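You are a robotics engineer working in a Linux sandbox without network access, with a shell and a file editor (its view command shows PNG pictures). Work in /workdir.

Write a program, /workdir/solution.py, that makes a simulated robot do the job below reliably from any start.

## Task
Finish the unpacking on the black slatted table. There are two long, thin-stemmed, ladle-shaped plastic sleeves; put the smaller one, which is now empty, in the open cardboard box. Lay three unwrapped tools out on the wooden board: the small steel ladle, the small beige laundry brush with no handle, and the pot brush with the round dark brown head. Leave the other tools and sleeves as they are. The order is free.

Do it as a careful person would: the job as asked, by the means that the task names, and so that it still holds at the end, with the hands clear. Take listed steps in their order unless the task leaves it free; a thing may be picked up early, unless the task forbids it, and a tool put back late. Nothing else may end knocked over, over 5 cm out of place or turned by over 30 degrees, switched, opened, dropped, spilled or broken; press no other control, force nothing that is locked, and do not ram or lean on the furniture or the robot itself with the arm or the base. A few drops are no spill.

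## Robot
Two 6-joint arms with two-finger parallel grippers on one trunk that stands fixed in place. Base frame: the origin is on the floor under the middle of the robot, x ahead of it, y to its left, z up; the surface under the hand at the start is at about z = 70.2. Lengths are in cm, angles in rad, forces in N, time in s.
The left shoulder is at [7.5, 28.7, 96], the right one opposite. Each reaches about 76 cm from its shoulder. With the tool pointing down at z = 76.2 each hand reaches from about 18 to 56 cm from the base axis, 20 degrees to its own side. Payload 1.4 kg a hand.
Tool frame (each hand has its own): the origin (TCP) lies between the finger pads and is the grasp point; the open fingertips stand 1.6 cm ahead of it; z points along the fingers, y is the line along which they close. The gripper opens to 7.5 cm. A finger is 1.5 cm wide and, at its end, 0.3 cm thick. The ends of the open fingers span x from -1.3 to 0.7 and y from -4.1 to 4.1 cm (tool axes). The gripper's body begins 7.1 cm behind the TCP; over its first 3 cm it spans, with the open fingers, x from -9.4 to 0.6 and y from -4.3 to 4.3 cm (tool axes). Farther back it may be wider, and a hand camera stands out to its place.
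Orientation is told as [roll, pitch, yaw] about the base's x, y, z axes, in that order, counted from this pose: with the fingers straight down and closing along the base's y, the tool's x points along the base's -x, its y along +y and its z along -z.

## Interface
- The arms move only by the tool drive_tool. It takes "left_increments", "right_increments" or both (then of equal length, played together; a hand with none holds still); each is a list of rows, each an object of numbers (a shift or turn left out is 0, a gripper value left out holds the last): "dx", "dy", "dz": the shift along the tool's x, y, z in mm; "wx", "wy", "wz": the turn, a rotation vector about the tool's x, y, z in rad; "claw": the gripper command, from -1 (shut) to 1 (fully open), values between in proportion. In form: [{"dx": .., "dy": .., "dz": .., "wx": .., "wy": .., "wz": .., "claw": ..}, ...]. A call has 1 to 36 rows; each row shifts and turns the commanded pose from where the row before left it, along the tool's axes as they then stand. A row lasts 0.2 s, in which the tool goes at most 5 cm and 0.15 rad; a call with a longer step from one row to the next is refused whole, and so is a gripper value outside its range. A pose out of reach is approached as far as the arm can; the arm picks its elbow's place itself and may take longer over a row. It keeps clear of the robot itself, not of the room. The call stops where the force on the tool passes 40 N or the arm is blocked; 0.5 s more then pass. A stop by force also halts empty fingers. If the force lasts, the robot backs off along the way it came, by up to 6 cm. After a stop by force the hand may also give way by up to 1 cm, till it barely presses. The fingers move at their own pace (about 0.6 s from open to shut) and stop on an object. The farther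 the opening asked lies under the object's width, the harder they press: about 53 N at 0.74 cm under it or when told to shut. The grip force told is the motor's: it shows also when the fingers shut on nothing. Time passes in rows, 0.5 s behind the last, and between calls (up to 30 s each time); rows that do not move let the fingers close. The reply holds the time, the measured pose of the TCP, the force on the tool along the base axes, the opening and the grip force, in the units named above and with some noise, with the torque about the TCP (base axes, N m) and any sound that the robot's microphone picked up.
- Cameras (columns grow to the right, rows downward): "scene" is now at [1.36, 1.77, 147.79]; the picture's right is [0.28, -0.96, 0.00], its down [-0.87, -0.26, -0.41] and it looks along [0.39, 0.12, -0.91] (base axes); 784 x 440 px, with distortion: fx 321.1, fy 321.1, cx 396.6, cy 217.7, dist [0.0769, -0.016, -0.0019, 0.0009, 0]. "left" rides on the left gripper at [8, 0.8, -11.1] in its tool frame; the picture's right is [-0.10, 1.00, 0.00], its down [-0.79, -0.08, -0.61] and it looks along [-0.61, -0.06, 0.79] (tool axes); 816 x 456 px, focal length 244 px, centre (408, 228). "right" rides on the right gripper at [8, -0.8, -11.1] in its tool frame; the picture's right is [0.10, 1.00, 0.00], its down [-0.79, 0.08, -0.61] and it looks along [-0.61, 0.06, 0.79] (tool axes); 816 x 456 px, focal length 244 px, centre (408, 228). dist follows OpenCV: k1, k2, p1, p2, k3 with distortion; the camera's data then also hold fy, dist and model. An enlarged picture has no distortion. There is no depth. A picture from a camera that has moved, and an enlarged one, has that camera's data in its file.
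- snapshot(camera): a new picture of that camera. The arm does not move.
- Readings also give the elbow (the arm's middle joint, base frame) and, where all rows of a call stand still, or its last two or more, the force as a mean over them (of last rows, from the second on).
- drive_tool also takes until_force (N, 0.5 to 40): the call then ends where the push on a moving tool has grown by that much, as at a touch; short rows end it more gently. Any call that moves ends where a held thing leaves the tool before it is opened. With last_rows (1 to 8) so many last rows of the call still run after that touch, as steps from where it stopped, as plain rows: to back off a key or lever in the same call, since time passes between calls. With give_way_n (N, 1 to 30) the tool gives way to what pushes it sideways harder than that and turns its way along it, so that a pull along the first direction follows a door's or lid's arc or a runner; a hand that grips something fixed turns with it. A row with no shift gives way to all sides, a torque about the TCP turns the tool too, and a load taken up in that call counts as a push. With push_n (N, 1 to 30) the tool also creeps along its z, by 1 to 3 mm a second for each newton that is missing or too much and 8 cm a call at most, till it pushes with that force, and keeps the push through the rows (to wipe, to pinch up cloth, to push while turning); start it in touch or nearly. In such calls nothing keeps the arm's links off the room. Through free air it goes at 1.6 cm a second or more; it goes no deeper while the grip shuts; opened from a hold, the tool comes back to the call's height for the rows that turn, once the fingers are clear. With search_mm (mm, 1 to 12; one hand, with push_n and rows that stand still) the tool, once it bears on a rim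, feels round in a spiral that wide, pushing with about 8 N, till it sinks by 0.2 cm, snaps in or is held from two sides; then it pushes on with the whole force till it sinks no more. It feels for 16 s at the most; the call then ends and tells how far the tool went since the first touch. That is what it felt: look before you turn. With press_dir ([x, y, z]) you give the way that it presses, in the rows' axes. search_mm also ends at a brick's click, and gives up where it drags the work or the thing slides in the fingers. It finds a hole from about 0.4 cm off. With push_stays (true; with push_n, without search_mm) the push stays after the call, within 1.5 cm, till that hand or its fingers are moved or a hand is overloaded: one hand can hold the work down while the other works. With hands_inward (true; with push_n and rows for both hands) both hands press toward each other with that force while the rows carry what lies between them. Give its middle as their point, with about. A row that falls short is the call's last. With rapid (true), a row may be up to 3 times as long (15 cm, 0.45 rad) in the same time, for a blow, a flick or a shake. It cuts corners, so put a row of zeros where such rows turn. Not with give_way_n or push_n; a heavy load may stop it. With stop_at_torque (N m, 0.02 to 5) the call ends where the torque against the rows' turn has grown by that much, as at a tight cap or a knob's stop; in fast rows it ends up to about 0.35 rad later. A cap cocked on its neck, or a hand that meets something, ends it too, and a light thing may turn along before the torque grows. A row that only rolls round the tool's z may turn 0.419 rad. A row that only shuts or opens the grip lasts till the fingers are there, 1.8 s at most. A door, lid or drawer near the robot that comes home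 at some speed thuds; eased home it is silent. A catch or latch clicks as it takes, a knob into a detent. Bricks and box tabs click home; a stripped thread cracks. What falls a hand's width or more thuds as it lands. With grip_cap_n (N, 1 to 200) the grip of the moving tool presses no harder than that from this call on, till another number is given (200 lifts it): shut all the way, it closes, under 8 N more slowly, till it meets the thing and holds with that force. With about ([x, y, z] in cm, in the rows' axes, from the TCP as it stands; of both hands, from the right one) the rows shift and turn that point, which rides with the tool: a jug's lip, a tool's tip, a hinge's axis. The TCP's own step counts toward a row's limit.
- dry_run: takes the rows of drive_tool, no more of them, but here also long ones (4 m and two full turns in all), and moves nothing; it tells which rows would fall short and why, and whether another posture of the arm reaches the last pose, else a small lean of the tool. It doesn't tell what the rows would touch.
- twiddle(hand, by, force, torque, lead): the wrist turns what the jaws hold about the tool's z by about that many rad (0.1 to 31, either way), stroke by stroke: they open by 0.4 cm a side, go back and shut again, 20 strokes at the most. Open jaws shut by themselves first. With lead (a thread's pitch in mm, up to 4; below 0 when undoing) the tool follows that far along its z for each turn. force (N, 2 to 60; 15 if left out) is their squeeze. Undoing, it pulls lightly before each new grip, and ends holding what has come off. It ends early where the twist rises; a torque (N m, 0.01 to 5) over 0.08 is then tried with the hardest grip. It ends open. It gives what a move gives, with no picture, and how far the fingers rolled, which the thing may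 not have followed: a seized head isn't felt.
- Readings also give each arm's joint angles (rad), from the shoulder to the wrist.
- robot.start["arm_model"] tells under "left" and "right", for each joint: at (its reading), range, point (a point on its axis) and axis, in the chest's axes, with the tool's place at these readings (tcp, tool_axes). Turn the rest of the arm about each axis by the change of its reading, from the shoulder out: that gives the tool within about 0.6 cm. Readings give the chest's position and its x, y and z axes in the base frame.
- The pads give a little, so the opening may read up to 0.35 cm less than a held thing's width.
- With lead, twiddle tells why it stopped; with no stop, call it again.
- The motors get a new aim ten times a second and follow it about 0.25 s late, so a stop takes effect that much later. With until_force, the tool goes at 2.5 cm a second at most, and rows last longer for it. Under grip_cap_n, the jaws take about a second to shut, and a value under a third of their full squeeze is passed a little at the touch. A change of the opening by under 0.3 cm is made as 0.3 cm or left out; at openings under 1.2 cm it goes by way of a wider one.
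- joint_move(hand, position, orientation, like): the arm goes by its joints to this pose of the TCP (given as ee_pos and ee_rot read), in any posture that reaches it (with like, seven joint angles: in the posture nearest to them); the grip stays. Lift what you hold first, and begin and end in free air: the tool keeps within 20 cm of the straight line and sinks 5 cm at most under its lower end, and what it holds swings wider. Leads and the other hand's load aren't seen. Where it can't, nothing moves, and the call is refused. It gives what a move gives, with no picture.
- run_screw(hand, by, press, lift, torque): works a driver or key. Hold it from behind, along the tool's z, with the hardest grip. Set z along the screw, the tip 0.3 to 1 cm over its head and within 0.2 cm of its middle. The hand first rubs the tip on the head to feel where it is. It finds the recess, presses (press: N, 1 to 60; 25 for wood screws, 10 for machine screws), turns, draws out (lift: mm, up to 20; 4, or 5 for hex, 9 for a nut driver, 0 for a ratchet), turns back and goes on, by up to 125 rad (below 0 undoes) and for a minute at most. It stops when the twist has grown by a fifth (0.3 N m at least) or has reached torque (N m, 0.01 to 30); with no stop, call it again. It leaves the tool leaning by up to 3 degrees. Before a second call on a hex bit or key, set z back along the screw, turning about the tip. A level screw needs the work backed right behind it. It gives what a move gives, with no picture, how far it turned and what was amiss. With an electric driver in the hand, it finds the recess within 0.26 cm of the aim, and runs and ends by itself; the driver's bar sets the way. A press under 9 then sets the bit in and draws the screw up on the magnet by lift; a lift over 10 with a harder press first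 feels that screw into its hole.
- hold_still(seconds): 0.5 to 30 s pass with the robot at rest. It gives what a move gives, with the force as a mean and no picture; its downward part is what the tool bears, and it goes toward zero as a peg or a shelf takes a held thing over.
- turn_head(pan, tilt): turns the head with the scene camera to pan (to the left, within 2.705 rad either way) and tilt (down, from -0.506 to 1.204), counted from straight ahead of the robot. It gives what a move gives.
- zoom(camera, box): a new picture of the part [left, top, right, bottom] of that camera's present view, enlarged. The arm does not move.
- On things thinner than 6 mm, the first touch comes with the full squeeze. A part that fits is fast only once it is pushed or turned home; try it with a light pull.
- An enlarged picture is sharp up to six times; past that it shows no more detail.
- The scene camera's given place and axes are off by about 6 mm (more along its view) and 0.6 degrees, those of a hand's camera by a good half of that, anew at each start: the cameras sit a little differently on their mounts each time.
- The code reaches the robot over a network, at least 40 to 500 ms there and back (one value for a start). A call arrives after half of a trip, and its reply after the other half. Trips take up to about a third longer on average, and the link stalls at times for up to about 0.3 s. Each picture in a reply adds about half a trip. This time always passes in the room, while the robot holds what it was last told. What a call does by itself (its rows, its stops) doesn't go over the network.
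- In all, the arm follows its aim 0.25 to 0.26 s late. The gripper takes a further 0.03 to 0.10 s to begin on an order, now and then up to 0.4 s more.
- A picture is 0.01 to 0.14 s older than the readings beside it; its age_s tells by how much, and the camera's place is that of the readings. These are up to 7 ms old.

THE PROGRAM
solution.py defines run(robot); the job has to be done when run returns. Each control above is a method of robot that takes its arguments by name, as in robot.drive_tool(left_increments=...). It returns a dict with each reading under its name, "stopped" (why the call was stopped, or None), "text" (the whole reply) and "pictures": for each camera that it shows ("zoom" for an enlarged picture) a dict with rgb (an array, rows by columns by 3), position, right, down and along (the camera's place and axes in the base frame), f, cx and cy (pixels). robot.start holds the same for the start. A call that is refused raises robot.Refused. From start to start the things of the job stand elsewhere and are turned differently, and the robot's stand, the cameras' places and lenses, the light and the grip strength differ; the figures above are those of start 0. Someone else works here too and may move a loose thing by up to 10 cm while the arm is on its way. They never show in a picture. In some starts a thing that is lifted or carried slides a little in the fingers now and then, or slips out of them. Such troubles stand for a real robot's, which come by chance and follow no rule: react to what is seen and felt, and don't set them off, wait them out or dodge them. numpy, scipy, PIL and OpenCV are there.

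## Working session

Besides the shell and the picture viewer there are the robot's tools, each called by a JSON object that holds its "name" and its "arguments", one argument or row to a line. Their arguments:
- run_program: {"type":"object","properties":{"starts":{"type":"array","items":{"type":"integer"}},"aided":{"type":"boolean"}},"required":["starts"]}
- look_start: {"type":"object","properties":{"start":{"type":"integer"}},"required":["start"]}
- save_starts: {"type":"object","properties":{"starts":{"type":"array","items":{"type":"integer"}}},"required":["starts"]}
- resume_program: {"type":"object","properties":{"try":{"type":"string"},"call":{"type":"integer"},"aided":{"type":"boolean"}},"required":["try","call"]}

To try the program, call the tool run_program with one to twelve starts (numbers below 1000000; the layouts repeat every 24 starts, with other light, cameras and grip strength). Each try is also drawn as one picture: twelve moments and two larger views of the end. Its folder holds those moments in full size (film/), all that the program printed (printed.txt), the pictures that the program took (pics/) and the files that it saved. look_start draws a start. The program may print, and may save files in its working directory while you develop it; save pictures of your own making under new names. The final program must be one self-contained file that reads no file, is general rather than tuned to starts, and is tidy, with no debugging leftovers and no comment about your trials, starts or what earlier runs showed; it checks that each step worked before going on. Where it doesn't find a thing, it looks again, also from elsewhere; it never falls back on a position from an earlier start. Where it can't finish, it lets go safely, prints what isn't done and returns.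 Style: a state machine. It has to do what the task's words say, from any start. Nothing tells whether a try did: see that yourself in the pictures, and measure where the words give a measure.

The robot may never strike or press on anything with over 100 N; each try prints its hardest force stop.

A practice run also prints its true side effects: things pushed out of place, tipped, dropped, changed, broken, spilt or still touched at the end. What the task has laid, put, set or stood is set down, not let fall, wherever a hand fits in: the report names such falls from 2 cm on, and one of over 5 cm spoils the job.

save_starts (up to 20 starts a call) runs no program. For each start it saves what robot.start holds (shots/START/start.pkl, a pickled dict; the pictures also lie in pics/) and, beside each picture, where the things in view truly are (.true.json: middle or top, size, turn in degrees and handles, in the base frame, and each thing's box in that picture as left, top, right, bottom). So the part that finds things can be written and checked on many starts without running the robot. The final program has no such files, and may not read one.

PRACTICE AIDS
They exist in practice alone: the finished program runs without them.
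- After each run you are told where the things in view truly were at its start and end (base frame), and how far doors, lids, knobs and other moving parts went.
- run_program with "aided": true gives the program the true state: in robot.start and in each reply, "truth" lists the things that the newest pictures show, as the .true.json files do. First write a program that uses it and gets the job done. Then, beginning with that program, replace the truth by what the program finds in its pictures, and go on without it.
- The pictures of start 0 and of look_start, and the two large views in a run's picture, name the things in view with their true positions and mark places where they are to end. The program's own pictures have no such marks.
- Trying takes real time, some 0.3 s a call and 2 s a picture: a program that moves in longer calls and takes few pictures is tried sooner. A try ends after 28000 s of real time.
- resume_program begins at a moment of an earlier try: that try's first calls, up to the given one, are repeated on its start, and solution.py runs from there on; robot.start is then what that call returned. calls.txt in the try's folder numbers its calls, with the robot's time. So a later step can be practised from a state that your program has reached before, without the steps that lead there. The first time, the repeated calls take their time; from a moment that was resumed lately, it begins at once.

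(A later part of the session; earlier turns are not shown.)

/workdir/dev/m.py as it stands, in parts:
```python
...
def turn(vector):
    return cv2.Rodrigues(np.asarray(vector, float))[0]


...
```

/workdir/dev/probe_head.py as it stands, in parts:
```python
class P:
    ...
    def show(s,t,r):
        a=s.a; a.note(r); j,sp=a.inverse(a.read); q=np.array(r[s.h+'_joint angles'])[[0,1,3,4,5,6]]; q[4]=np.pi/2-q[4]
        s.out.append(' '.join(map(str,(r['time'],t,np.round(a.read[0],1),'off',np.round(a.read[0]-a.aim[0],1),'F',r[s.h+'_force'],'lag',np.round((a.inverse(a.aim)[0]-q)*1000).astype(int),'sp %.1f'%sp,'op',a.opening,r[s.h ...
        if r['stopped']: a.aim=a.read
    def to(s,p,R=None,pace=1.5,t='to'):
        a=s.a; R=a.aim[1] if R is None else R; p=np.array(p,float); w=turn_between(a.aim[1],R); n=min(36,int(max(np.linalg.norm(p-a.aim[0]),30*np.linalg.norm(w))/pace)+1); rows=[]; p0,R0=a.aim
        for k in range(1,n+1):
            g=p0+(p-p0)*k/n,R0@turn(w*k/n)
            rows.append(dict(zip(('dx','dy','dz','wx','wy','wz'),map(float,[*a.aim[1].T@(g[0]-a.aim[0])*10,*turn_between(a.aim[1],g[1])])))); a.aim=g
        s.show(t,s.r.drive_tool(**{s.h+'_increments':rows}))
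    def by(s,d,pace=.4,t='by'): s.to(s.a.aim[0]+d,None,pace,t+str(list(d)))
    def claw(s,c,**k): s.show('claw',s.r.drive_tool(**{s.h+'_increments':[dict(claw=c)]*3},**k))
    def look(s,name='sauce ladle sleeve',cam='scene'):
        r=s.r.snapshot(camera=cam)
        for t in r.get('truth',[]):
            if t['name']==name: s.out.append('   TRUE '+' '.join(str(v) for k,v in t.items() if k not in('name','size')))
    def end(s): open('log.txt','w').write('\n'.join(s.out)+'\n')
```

```bash
cd /workdir/runs/021_start0 && cut -c1-220 log.txt
```

```text
179.9 start [60.4 -2.6 73. ] off [0. 0. 0.] F [5.5, 3.3, 2.5] lag [ 0 -1  2 -1  0  0] sp 0.7 op 0.2 11.7 
181.8 by[0, 0, 5] [59.7 -2.9 75.3] off [-0.8 -0.4 -2.6] F [-2.0, -1.1, -1.1] lag [  2 -27 -40  29  -6   2] sp 0.7 op 0.2 11.7 
183.4 by[0, 0, 12] [60.1 -2.7 82. ] off [-0.3 -0.1 -7.9] F [-1.6, -1.7, 0.4] lag [   3 -180   75   96  -11    2] sp 0.1 op 0.2 11.4 
   TRUE [59.8, -3.4, 79.8] [[70.7, -2.6, 78.6], [51.4, 2.5, 81.5], [48.8, -5.7, 79.6], [70.6, -4.8, 77.9]] 82.4
187.0 to [ 44.4 -15.   81.8] off [-0.6 -0.1 -8.2] F [3.3, 3.6, -1.6] lag [   1 -148 -150  266  -11   -7] sp 18.8 op 0.2 11.5 
   TRUE [45.1, -15.2, 79.6] [[56.0, -14.3, 78.8], [36.1, -9.6, 78.7], [34.8, -18.2, 77.6], [55.8, -16.6, 78.0]] 81.9
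189.3 by[-3, 0, 0] [ 41.5 -15.4  81.8] off [-0.5 -0.4 -8.2] F [5.2, 1.4, -1.9] lag [  16 -157 -158  286  -26   11] sp 21.5 op 0.2 11.7 
191.5 by[3, 0, 0] [ 44.6 -15.1  82.2] off [-0.4 -0.1 -7.8] F [-5.8, -1.5, 1.1] lag [   4 -130 -162  283  -13   -3] sp 19.1 op 0.2 11.6 
193.7 by[0, 0, -3] [ 44.8 -15.   79.6] off [-0.2 -0.  -7.4] F [-0.9, 0.9, 1.5] lag [   4 -156 -116  264  -13   -2] sp 19.5 op 0.2 11.6 
195.9 by[0, 0, 3] [ 44.3 -15.3  81.3] off [-0.7 -0.3 -8.7] F [-1.1, 0.8, -2.4] lag [   6 -151 -162  281  -15   -2] sp 19.1 op 0.2 11.6 
203.5 to [41.8 -6.1 82.9] off [ 1.8 -1.1 -7.1] F [-8.5, -9.5, -0.5] lag [  34  -78 -178  307   26    8] sp 13.1 op 0.2 11.0 
   TRUE [42.8, -7.1, 80.8] [[48.2, 1.2, 80.2], [46.3, 2.5, 79.8], [36.2, -15.1, 79.0], [43.9, -16.3, 77.6]] 83.2
205.9 by[-1, -3, 0] [41.7 -6.2 82.9] off [ 2.7  1.8 -7.1] F [22.5, 12.1, 1.1] lag [ -11 -145  -93  323    4   -1] sp 13.6 op 0.2 11.2 
208.2 by[1, 3, 0] [41.5 -5.7 82.9] off [ 1.5 -0.7 -7.1] F [-9.3, -7.5, -0.6] lag [  30  -76 -188  318    0   31] sp 13.2 op 0.2 11.4 
210.5 by[0, 0, -3] [41.6 -5.4 82.6] off [ 1.6 -0.4 -4.4] F [-4.4, -4.8, 8.9] lag [  27  -56 -109  219    0   24] sp 13.1 op 0.2 11.6 
212.7 by[0, 0, 3] [41.4 -5.4 82.8] off [ 1.4 -0.4 -7.2] F [-5.7, -5.2, -0.8] lag [  25  -83 -179  311   -2   24] sp 13.1 op 0.2 11.6 
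214.7 to [41.5 -5.1 82.8] off [  6.5 -15.1  -7.2] F [1.4, -2.1, 1.2] lag [ 347  102 -454  245  -43  287] sp 12.7 op 0.2 12.3 stopped in row 7 
   TRUE [42.5, -6.5, 80.4] [[48.6, 0.3, 78.9], [46.0, 1.6, 78.8], [36.1, -14.6, 78.8], [44.6, -14.9, 77.0]] 83.1
217.0 by[-1, -3, 0] [41.5 -6.  82.8] off [ 1.   2.2 -0.1] F [13.0, 8.9, -1.5] lag [-34 -31  36  52  -1 -17] sp 14.1 op 0.2 11.7 
219.2 by[1, 3, 0] [41.1 -4.6 83.1] off [-0.4  0.6  0.3] F [-6.9, -4.6, 0.5] lag [-13  10  -7   7 -12  -1] sp 12.9 op 0.2 11.8 
222.6 to [37.4  6.6 87.6] off [ 2.4 -7.4 -2.4] F [2.7, 2.0, -0.2] lag [ 121   97 -241   42   23   67] sp 6.9 op 0.2 11.6 stopped in row 14
   TRUE [39.0, 4.1, 85.2] [[46.6, 7.3, 84.6], [38.3, 8.1, 86.3], [31.5, -2.4, 84.1], [39.0, -4.1, 82.8]] 87.8
225.0 by[-1, -3, 0] [36.4  3.7 87. ] off [-0.   0.1 -0.6] F [5.5, 5.9, 0.6] lag [ -2 -16   5   2   2 -12] sp 9.4 op 0.2 11.7 
227.2 by[1, 3, 0] [37.6  6.5 87.9] off [ 0.2 -0.1  0.3] F [-4.1, -5.6, -0.9] lag [  6  13 -12   9  -7   0] sp 7.0 op 0.2 11.6 
228.8 to [37.  10.  88.8] off [ 1.8 -8.  -1.2] F [14.8, 15.5, 5.9] lag [ 122  343 -678  289  -31   91] sp 4.3 op 0.2 11.2 stopped in row 5 
   TRUE [38.5, 7.6, 85.8] [[46.0, 12.3, 84.5], [43.9, 13.8, 83.8], [30.8, 1.1, 84.8], [39.2, -0.8, 83.0]] 88.6
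231.2 by[-1, -3, 0] [35.9  6.8 88.1] off [-0.1 -0.2 -0.7] F [5.0, 4.6, -0.1] lag [ -1  -5 -19  16   3   2] sp 7.1 op 0.2 11.4 
233.6 by[1, 3, 0] [35.9  7.4 88.8] off [-1.1 -2.6 -0. ] F [6.0, 4.3, 1.5] lag [  18   71 -115  -11   -4   12] sp 5.5 op 0.2 11.2 stopped in row 8 
```

```bash
cd /workdir/runs/021_start0 && ls pics | grep png | tail -8; python -c "
import cv2,numpy as np,glob
fs=sorted(glob.glob('pics/*scene.png'))[-6:]
a=[cv2.imread(n) for n in fs]; print(a[0].shape)
c=[cv2.resize(i[130:330,200:440],None,fx=1.9,fy=1.9,interpolation=cv2.INTER_CUBIC) for i in a]
cv2.imwrite('../../pics/a.png',np.vstack([np.hstack(c[:3]),np.hstack(c[3:])]))"
```

```text
128_scene.png
130_scene.png
137_scene.png
144_scene.png
148_scene.png
152_scene.png
(440, 784, 3)
```

View /workdir/pics/a.png

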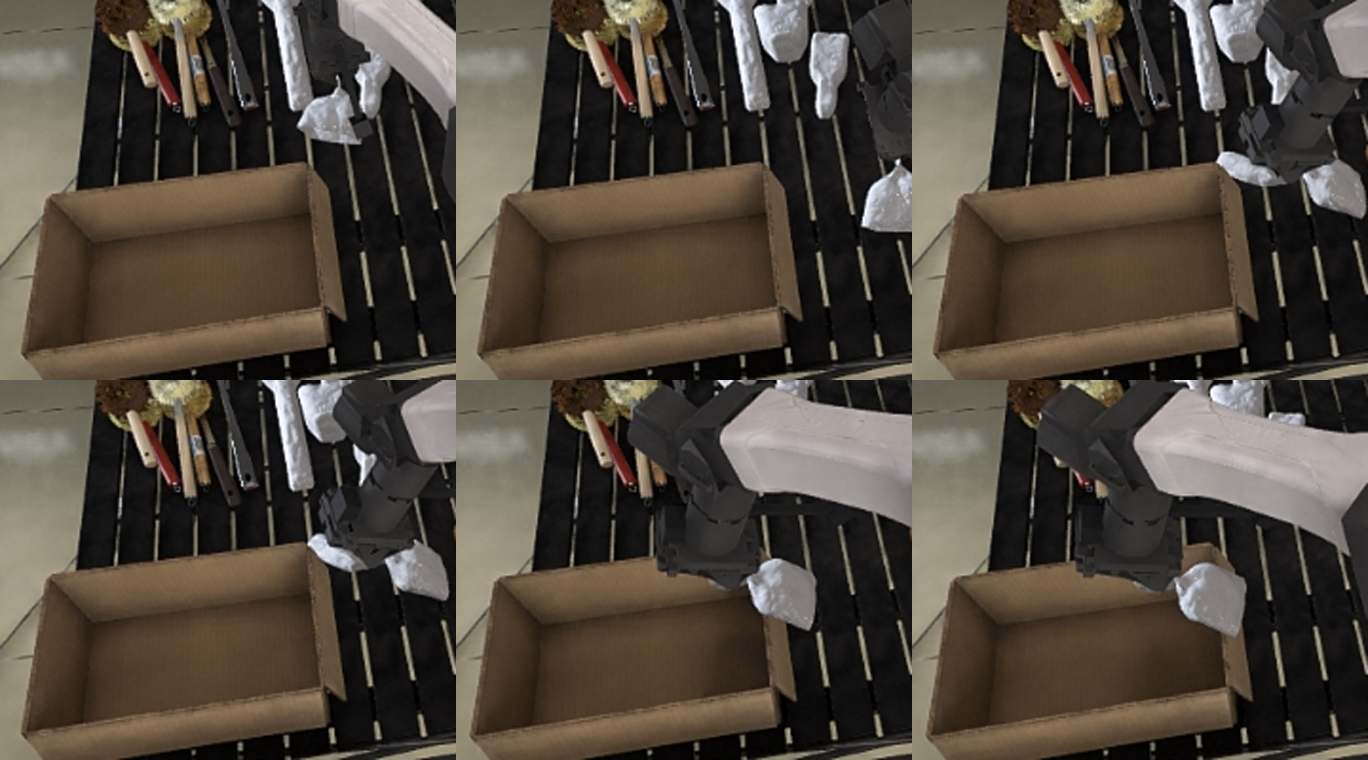

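```bash
cd /workdir/dev && cat m.py probe_head.py > ../solution.py && cat >> ../solution.py <<'EOF'
def run(robot):
    p=P(robot); R=p.a.aim[1]
    p.by([-2,-1,5],1); p.to([50,-10,98]); p.look()
    R2=turn([0,0,1.72])@R
    p.to([40,-5,98],R2); p.look()
    p.to([34,13,97]); p.look()
    for d in([-1,-3,0],[1,3,0]): p.by(d)
    p.to([35.2,17,92]); p.look()
    for d in([-1,-3,0],[1,3,0]): p.by(d)
    p.to([35.2,18,90]); p.look()
    for d in([-1,-3,0],[1,3,0]): p.by(d)
    p.to([35.2,18,86]); p.look()
    for d in([-1,-3,0],[1,3,0]): p.by(d)
    p.to([35.2,18,80]); p.look()
    p.to([35.2,18,74]); p.look()
    p.claw(.3); p.by([0,0,4],1); p.to([34,16,90]); p.look()
    p.end()
EOF
```

```text
(no output)
```

{"name": "resume_program", "arguments": {
  "try": "017_start0",
  "call": 102,
  "aided": true
}}

```text
start 0: the program ran to its end; ended at 230 s after 29 calls; force stops 6, the hardest at 40 N; side effects: none; picture: runs/022_start0/film.png
truly, at the start (base frame, cm): sauce ladle sleeve middle [59.9, -3.5, 70.9]; dispatch carton middle [34.7, 16.8, 76.7], turned -90.0 degrees; sauce ladle middle [28.4, -12.7, 70.6], turned -1.0 degrees; wooden board middle [40.0, -28.0, 71.3], turned 0.0 degrees; laundry brush middle [61.0, -27.5, 71.4], turned -155.0 degrees; coir pot brush middle [77.7, 27.1, 74.6], turned 16.0 degrees; paper cup middle [55.5, -40.0, 75.8], turned -90.0 degrees
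truly, at the end (base frame, cm): sauce ladle sleeve middle [35.9, 13.1, 71.9]; dispatch carton middle [34.7, 16.8, 76.7], turned -90.0 degrees; sauce ladle middle [41.1, -22.9, 73.0], turned -6.0 degrees; wooden board middle [40.0, -28.0, 71.3], turned 0.0 degrees; laundry brush middle [32.7, -27.9, 73.6], turned 157.0 degrees; coir pot brush middle [77.7, 27.1, 74.6], turned 16.0 degrees
```

```bash
cd /workdir/runs/022_start0 && cut -c1-220 log.txt
```

```text
179.9 start [60.4 -2.6 73. ] off [0. 0. 0.] F [5.5, 3.3, 2.5] lag [ 0 -1  2 -1  0  0] sp 0.7 op 0.2 11.7 
181.8 by[-2, -1, 5] [57.8 -3.8 75.8] off [-0.7 -0.2 -2.2] F [10.2, 6.0, -1.5] lag [  1 -38  -6   8 -12  -4] sp 2.8 op 0.2 11.7 
185.6 to [ 50.  -10.   96.1] off [ 0.   0.  -1.9] F [4.5, 2.3, 0.1] lag [  5 -26 -25  25 -17   2] sp 6.4 op 0.2 11.4 
   TRUE [50.8, -10.0, 94.1] [[61.7, -9.1, 93.1], [41.8, -4.3, 94.2], [40.1, -12.9, 92.7], [61.6, -11.3, 92.4]] 96.3
193.3 to [40.  -5.3 97.3] off [ 0.  -0.3 -0.7] F [-6.5, -2.1, -2.9] lag [ 11  -4 -24  12  -9   8] sp 6.4 op 0.2 11.5 
   TRUE [39.4, -5.7, 95.0] [[39.0, 4.8, 93.8], [36.7, 4.5, 94.4], [35.1, -14.9, 93.7], [43.5, -14.5, 91.2]] 97.6
195.4 to [39.7 -3.8 97.2] off [  5.7 -16.8   0.2] F [5.6, 2.2, 2.6] lag [ 361  300 -470  -24  -78  369] sp 6.0 op 0.2 11.7 stopped in row 7 
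   TRUE [39.1, -4.4, 94.9] [[38.4, 6.1, 93.3], [36.2, 5.8, 93.9], [34.7, -13.6, 93.8], [43.1, -13.3, 91.4]] 97.4
197.8 by[-1, -3, 0] [39.2 -6.5 96.8] off [ 0.5  0.3 -0.4] F [5.2, 3.4, 1.6] lag [ -4 -11  -2  32   6 -22] sp 7.9 op 0.2 11.6 
200.0 by[1, 3, 0] [38.9 -4.4 97.2] off [-0.8 -0.6  0. ] F [-6.0, -3.9, -1.5] lag [  2  19 -26 -14  -1 -19] sp 6.4 op 0.2 11.6 
202.5 to [37.4  3.3 95.9] off [  2.2 -13.7   3.9] F [4.7, 3.6, 2.9] lag [ 225  473 -683   81  -54  149] sp 4.3 op 0.2 11.7 stopped in row 10
   TRUE [37.1, 2.6, 93.4] [[37.0, 13.0, 91.2], [34.8, 12.8, 91.9], [32.3, -6.4, 92.8], [40.7, -6.5, 90.2]] 96.1
204.9 by[-1, -3, 0] [37.4  1.7 95.2] off [ 1.   1.4 -0.7] F [8.9, 7.2, 2.5] lag [-13 -34  20  56   7  -8] sp 6.2 op 0.2 11.6 
207.1 by[1, 3, 0] [37.1  2.3 96. ] off [-0.4 -1.   0.1] F [-10.4, -8.7, -4.8] lag [ 11  24 -31 -14   4  -2] sp 4.6 op 0.2 11.5 
208.5 to [36.9  3.4 95.8] off [  1.7 -14.6   5.8] F [6.1, 3.8, 2.7] lag [ 220  499 -650   35  -43  180] sp 4.0 op 0.2 11.8 stopped in row 4 
   TRUE [36.6, 2.7, 93.4] [[37.1, 13.1, 91.0], [34.9, 13.0, 91.7], [31.4, -6.1, 93.0], [39.7, -6.7, 90.3]] 96.1
210.8 by[-1, -3, 0] [36.9  1.7 95.2] off [ 1.   1.3 -0.7] F [9.6, 8.0, 2.3] lag [-10 -27  14  55   7  -2] sp 6.0 op 0.2 11.3 
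213.0 by[1, 3, 0] [36.4  2.3 96.1] off [-0.4 -1.1  0.3] F [-12.8, -10.4, -5.3] lag [ 10  28 -33 -21   1   4] sp 4.3 op 0.2 11.8 
214.5 to [36.2  3.9 95.7] off [  1.  -14.1   9.7] F [6.4, 4.9, 4.1] lag [ 204  553 -620  -39  -47  167] sp 3.7 op 0.2 11.8 stopped in row 5 
   TRUE [36.1, 3.1, 93.2] [[37.1, 13.3, 90.5], [34.9, 13.5, 91.3], [30.6, -5.7, 93.2], [38.7, -6.4, 90.3]] 96.1
216.9 by[-1, -3, 0] [36.2  2.1 95. ] off [ 1.   1.2 -0.7] F [8.8, 8.5, 1.0] lag [ -9 -21   5  62   6   1] sp 5.9 op 0.2 12.2 
219.1 by[1, 3, 0] [35.9  2.6 96.1] off [-0.3 -1.2  0.4] F [-11.8, -11.3, -5.4] lag [ 12  33 -36 -17   5   7] sp 4.0 op 0.2 11.8 
221.2 to [35.5  5.2 94.7] off [  0.3 -12.8  14.7] F [5.5, 4.8, 4.1] lag [ 173  633 -603 -112  -41  122] sp 3.5 op 0.2 11.7 stopped in row 8 
   TRUE [35.5, 4.4, 92.2] [[37.0, 14.5, 89.3], [34.9, 14.8, 90.1], [29.7, -4.2, 92.5], [37.8, -5.1, 89.4]] 95.2
223.8 to [35.1  8.1 92. ] off [-0.1 -9.9 18. ] F [5.4, 5.7, 3.3] lag [ 129  673 -587 -123  -48   83] sp 3.4 op 0.2 11.7 stopped in row 10
   TRUE [35.2, 7.3, 89.5] [[37.1, 17.4, 86.5], [35.0, 17.7, 87.3], [29.2, -1.2, 90.0], [37.2, -2.4, 86.7]] 92.4
225.8 claw [35.3  8.2 91.7] off [ 0.1  0.1 -0.3] F [-1.3, -2.4, -1.2] lag [  0   0 -10  17   4  -1] sp 3.5 op 4.85 0.0 
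227.4 by[0, 0, 4] [35.2  8.1 96.1] off [0.1 0.  0.1] F [-3.3, -3.1, -1.6] lag [  0  20 -34  28   4  -1] sp 1.9 op 4.85 0.0 
229.5 to [33.9 15.6 90.7] off [-0.1 -0.4  0.7] F [-1.6, -2.2, 1.1] lag [  5 -36 109 -59  -9   7] sp 0.0 op 4.85 0.0 
   TRUE [35.9, 13.1, 71.9] [[40.3, 23.3, 71.1], [38.1, 23.9, 71.6], [28.0, 5.5, 72.4], [35.6, 1.9, 71.7]] 73.8
```

```bash
cd /workdir/dev && cat m.py probe_head.py > ../solution.py && cat >> ../solution.py <<'EOF'
def run(robot):
    p=P(robot); R=p.a.aim[1]; P0=p.a.aim[0].copy()
    R2=turn([0,0,1.72])@R
    for cap in (3,1.5,5):
        p.out.append('CAP %s'%cap)
        p.claw(-1,grip_cap_n=cap)
        p.by([-2,-1,5],1); p.to([50,-10,98])
        p.to([40,-5,98],R2)
        p.to([34,10,97]); p.look()
        p.to([38,-12,97])
        p.to([50,-10,90],R); p.to(P0+[-1,0,4],R,.7); p.to(P0+[0,0,-.3],R,.5); p.claw(.4); p.look()
    p.end()
EOF
```

```text
(no output)
```

{"name": "resume_program", "arguments": {
  "try": "017_start0",
  "call": 101,
  "aided": true
}}

```text
start 0: the program ran to its end; ended at 300 s after 36 calls; force stops 0; side effects: sauce ladle sleeve is still touched; picture: runs/023_start0/film.png
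truly, at the start (base frame, cm): sauce ladle sleeve middle [59.9, -3.5, 70.9]; dispatch carton middle [34.7, 16.8, 76.7], turned -90.0 degrees; sauce ladle middle [28.4, -12.7, 70.6], turned -1.0 degrees; wooden board middle [40.0, -28.0, 71.3], turned 0.0 degrees; laundry brush middle [61.0, -27.5, 71.4], turned -155.0 degrees; coir pot brush middle [77.7, 27.1, 74.6], turned 16.0 degrees; paper cup middle [55.5, -40.0, 75.8], turned -90.0 degrees
truly, at the end (base frame, cm): sauce ladle sleeve middle [59.0, -1.9, 71.1]; dispatch carton middle [34.7, 16.8, 76.7], turned -90.0 degrees; sauce ladle middle [41.1, -22.9, 73.0], turned -6.0 degrees; wooden board middle [40.0, -28.0, 71.3], turned 0.0 degrees; laundry brush middle [32.7, -27.9, 73.6], turned 157.0 degrees; coir pot brush middle [77.7, 27.1, 74.6], turned 16.0 degrees; flat brush sleeve middle [67.8, -10.3, 71.0]; laundry brush sleeve middle [77.3, -3.9, 71.8]; ladle sleeve middle [79.9, 2.7, 71.1]; skimmer middle [79.2, 17.1, 71.3], turned 15.0 degrees; wok turner middle [82.0, 12.9, 71.1], turned 10.0 degrees; sisal pot brush middle [75.8, 18.4, 71.9], turned 9.0 degrees; nylon pot brush middle [74.8, 19.8, 73.9], turned 4.0 degrees; shoe brush sleeve middle [92.8, -7.7, 71.4]; paper cup middle [55.5, -40.0, 75.8], turned -90.0 degrees; red-handled pot brush middle [75.6, 25.1, 71.6], turned 21.0 degrees
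```

```bash
cd /workdir/runs/023_start0 && cut -c1-220 log.txt | sed 's/lag \[[^]]*\]//'
```

```text
175.2 start [60.2 -2.4 73. ] off [0. 0. 0.] F [-9.8, -4.9, 4.9]  sp 0.8 op 5.2 0.1 
CAP 3
179.0 claw [60.5 -2.4 73. ] off [0.3 0.  0. ] F [0.1, -0.7, 3.5]  sp 0.7 op 0.47 3.1 
180.8 by[-2, -1, 5] [57.8 -3.6 75.8] off [-0.4 -0.2 -2.2] F [10.3, 5.0, -2.2]  sp 2.9 op 0.2 6.5 
184.7 to [50.  -9.9 96. ] off [-0.   0.1 -2. ] F [-3.1, 0.3, -2.6]  sp 6.4 op 0.2 6.6 
192.3 to [40.2 -5.2 97. ] off [ 0.1 -0.2 -1. ] F [-5.2, -2.9, -2.4]  sp 6.1 op 0.2 6.8 
195.1 to [34.2  9.6 96. ] off [ 0.2 -0.4 -1. ] F [-6.1, -5.8, -3.7]  sp 3.7 op 0.2 6.7 
   TRUE [34.0, 8.9, 93.4] [[38.8, 0.4, 89.8], [32.8, 19.4, 92.0], [30.6, 18.9, 92.6], [30.8, -0.9, 92.4]] 96.0
198.9 to [ 38.4 -11.8  95.5] off [ 0.4  0.2 -1.5] F [1.5, 0.6, 0.4]  sp 9.9 op 0.2 6.7 
206.5 to [ 50.  -10.   88.8] off [ 0.  -0.  -1.2] F [-5.9, -3.7, -0.2]  sp 10.0 op 0.2 6.8 
212.4 to [59.2 -2.4 76. ] off [-0.  -0.  -0.9] F [-9.6, -6.7, 2.0]  sp 1.5 op 0.2 6.7 
214.8 to [60.  -2.2 72.9] off [-0.2  0.2  0.2] F [-12.9, -5.8, 5.6]  sp 0.7 op 0.2 6.6 
216.8 claw [60.5 -2.6 73. ] off [ 0.3 -0.1  0.3] F [-4.5, -3.2, 4.0]  sp 0.7 op 5.2 0.1 
   TRUE [59.9, -3.5, 71.2] [[71.0, -4.3, 70.3], [50.9, 2.5, 72.4], [49.0, -5.4, 70.2], [70.5, -6.6, 70.4]] 73.2
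CAP 1.5
221.0 claw [60.6 -1.9 73. ] off [0.5 0.5 0.3] F [-3.1, -3.1, 3.6]  sp 0.7 op 0.2 4.9 
222.8 by[-2, -1, 5] [57.9 -3.3 75.5] off [-0.3  0.1 -2.2] F [7.9, 4.8, -1.5]  sp 2.7 op 0.2 4.8 
226.6 to [50.  -9.8 95.8] off [ 0.   0.2 -2.2] F [6.4, 2.7, 0.0]  sp 6.4 op 0.2 5.2 
234.2 to [40.1 -5.1 96.8] off [ 0.1 -0.1 -1.2] F [-4.5, -2.3, -2.0]  sp 6.2 op 0.2 4.6 
237.0 to [33.9  9.8 95.9] off [-0.1 -0.2 -1.1] F [-5.4, -6.7, -3.1]  sp 3.7 op 0.2 4.5 
   TRUE [33.5, 8.6, 93.2] [[32.1, 18.7, 92.4], [29.9, 18.0, 92.8], [29.2, 0.9, 90.7], [36.9, -0.3, 89.2]] 96.0
240.8 to [ 38.4 -11.8  95.4] off [ 0.4  0.2 -1.6] F [5.2, 1.9, 0.7]  sp 9.9 op 0.2 4.7 
248.4 to [ 50.  -10.   88.9] off [ 0.   0.  -1.1] F [-4.8, -4.2, -0.6]  sp 10.1 op 0.2 4.8 
254.2 to [59.2 -2.4 75.9] off [ 0.   0.  -1.1] F [-12.5, -8.4, 1.4]  sp 1.6 op 0.2 4.8 
256.6 to [60.  -2.2 72.9] off [-0.2  0.2  0.2] F [-9.7, -5.3, 6.8]  sp 0.7 op 0.2 4.6 
258.2 claw [60.2 -3.9 73. ] off [-0.  -1.4  0.4] F [-7.9, -5.8, 7.0]  sp 0.6 op 5.2 0.0 
   TRUE [59.4, -2.7, 71.1] [[70.1, -1.6, 70.3], [51.3, 3.4, 72.3], [48.3, -4.3, 71.3], [70.2, -4.0, 70.2]] 73.1
CAP 5
262.6 claw [60.8 -1.8 73. ] off [0.7 0.6 0.3] F [-5.9, -3.4, 4.6]  sp 0.7 op 0.17 18.0 
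264.4 by[-2, -1, 5] [57.8 -3.4 75.3] off [-0.4 -0.  -2.4] F [10.2, 6.3, -3.2]  sp 2.7 op 0.17 18.7 
268.2 to [50.  -9.7 95.9] off [ 0.   0.3 -2.1] F [4.0, 2.7, -0.7]  sp 6.4 op 0.17 18.3 
275.9 to [40.1 -5.1 96.8] off [ 0.1 -0.1 -1.2] F [-2.5, -0.6, -1.2]  sp 6.3 op 0.17 18.5 
278.7 to [34.  10.  95.8] off [-0.  -0.  -1.2] F [-3.2, -4.4, -1.9]  sp 3.7 op 0.17 18.3 
   TRUE [33.8, 8.6, 92.6] [[36.2, -0.2, 88.0], [32.9, 18.0, 92.0], [30.8, 17.4, 92.7], [34.2, 0.3, 88.1]] 95.6
282.4 to [ 38.2 -12.   95.4] off [ 0.2  0.  -1.6] F [-0.6, 0.6, -1.0]  sp 10.2 op 0.17 18.5 
290.1 to [ 49.9 -10.   88.7] off [-0.1  0.1 -1.3] F [-5.0, -3.0, -0.9]  sp 10.2 op 0.17 18.1 
295.9 to [59.1 -2.3 75.9] off [-0.1  0.1 -1.1] F [-8.2, -5.8, 2.4]  sp 1.6 op 0.17 17.6 
298.3 to [59.9 -2.1 72.9] off [-0.3  0.3  0.2] F [-8.8, -4.8, 5.2]  sp 0.7 op 0.17 18.3 
299.9 claw [60.1 -3.8 73. ] off [-0.1 -1.4  0.4] F [-5.7, -6.4, 6.8]  sp 0.6 op 5.15 0.0 
   TRUE [59.0, -1.9, 71.1] [[69.1, -1.9, 70.4], [54.9, 5.8, 71.7], [48.4, 0.3, 70.2], [69.1, -4.2, 70.1]] 73.2
```

```bash
cd /workdir/dev && cat m.py probe_head.py > ../solution.py && cat >> ../solution.py <<'EOF'
def run(robot):
    p=P(robot)
    p.by([-1.5,-2.6,0],.15); p.by([-1.5,-2.6,0],.15); p.by([0,0,-4],.15); p.by([1.5,2.6,4],.25)
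    p.claw(-1,grip_cap_n=2); p.by([-1.5,-2.6,0],.4);p.by([1.5,2.6,0],1)
    p.show('regrip',robot.drive_tool(right_increments=[dict(claw=-.9)])); p.claw(-1,grip_cap_n=2); p.look()
    p.by([-1.5,-2.6,0],.4);p.by([1.5,2.6,0],1); p.look()
    p.end()
EOF
```

```text
(no output)
```

{"name": "resume_program", "arguments": {
  "try": "017_start0",
  "call": 106,
  "aided": true
}}

```text
start 0: the program ran to its end; ended at 224 s after 13 calls; force stops 5, the hardest at 40 N; side effects: sauce ladle sleeve is still touched; picture: runs/024_start0/film.png
truly, at the start (base frame, cm): sauce ladle sleeve middle [59.9, -3.5, 70.9]; dispatch carton middle [34.7, 16.8, 76.7], turned -90.0 degrees; sauce ladle middle [28.4, -12.7, 70.6], turned -1.0 degrees; wooden board middle [40.0, -28.0, 71.3], turned 0.0 degrees; laundry brush middle [61.0, -27.5, 71.4], turned -155.0 degrees; coir pot brush middle [77.7, 27.1, 74.6], turned 16.0 degrees; paper cup middle [55.5, -40.0, 75.8], turned -90.0 degrees
truly, at the end (base frame, cm): sauce ladle sleeve middle [35.0, 16.7, 86.2]; dispatch carton middle [34.7, 16.8, 76.7], turned -90.0 degrees; wooden board middle [40.0, -28.0, 71.3], turned 0.0 degrees; coir pot brush middle [77.7, 27.1, 74.6], turned 16.0 degrees; skimmer middle [79.2, 17.1, 71.3], turned 15.0 degrees
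```

```bash
cd /workdir/runs/024_start0 && cut -c1-220 log.txt | sed 's/lag \[[^]]*\]//'
```

```text
194.6 start [35.2 18.  90.4] off [0. 0. 0.] F [6.0, 8.2, 1.8]  sp 0.8 op 0.2 11.0 
198.0 by[-1.5, -2.6, 0] [35.2 17.6 90.3] off [ 1.4  2.1 -0. ] F [-5.8, -7.7, -3.0]  sp 2.2 op 0.2 11.7 stopped in row 14
202.8 by[-1.5, -2.6, 0] [35.1 16.  90. ] off [ 1.4  1.1 -0.3] F [8.2, 11.8, 1.0]  sp 4.7 op 0.2 11.8 
208.8 by[0, 0, -4] [34.7 15.5 87.3] off [1.  0.5 0.9] F [1.0, 1.4, 1.1]  sp 6.1 op 0.2 10.9 
213.6 by[1.5, 2.6, 4] [34.6 16.5 89.7] off [-0.6 -1.1 -0.6] F [-12.1, -16.4, -5.1]  sp 2.5 op 0.2 11.6 
214.8 claw [34.7 17.1 90.1] off [-0.5 -0.5 -0.2] F [-1.5, -1.9, -0.4]  sp 2.4 op 0.2 5.8 
216.3 by[-1.5, -2.6, 0] [34.8 17.2 89.9] off [ 1.1  2.2 -0.4] F [-6.7, -9.1, -2.1]  sp 3.0 op 0.2 5.8 stopped in row 5 
217.3 by[1.5, 2.6, 0] [34.7 17.3 90.1] off [-1.6 -2.4  0.1] F [6.3, 7.0, 2.4]  sp 2.4 op 0.2 5.4 stopped in row 3 
218.7 regrip [34.8 17.2 89.8] off [ 0.  -0.1 -0.3] F [1.1, 0.5, 0.4]  sp 2.5 op 0.4 0.0 
220.8 claw [34.9 17.2 89.6] off [ 0.2 -0.2 -0.5] F [-1.6, -1.3, 0.1]  sp 2.6 op 0.2 5.5 
   TRUE [35.1, 16.8, 86.5] [[34.9, 27.2, 86.2], [32.6, 26.9, 86.6], [31.3, 8.3, 83.1], [39.5, 8.9, 81.9]] 89.1
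223.0 by[-1.5, -2.6, 0] [34.9 17.  89.5] off [ 1.6  2.3 -0.5] F [-5.3, -6.0, -0.3]  sp 4.1 op 0.2 4.8 stopped in row 7 
224.1 by[1.5, 2.6, 0] [34.8 17.1 89.6] off [-1.6 -2.5  0. ] F [9.0, 9.6, 3.0]  sp 3.6 op 0.2 6.2 stopped in row 3 
   TRUE [35.1, 16.7, 86.2] [[34.8, 27.1, 86.2], [32.5, 26.7, 86.5], [31.3, 8.3, 82.6], [39.5, 8.9, 81.6]] 88.9
```

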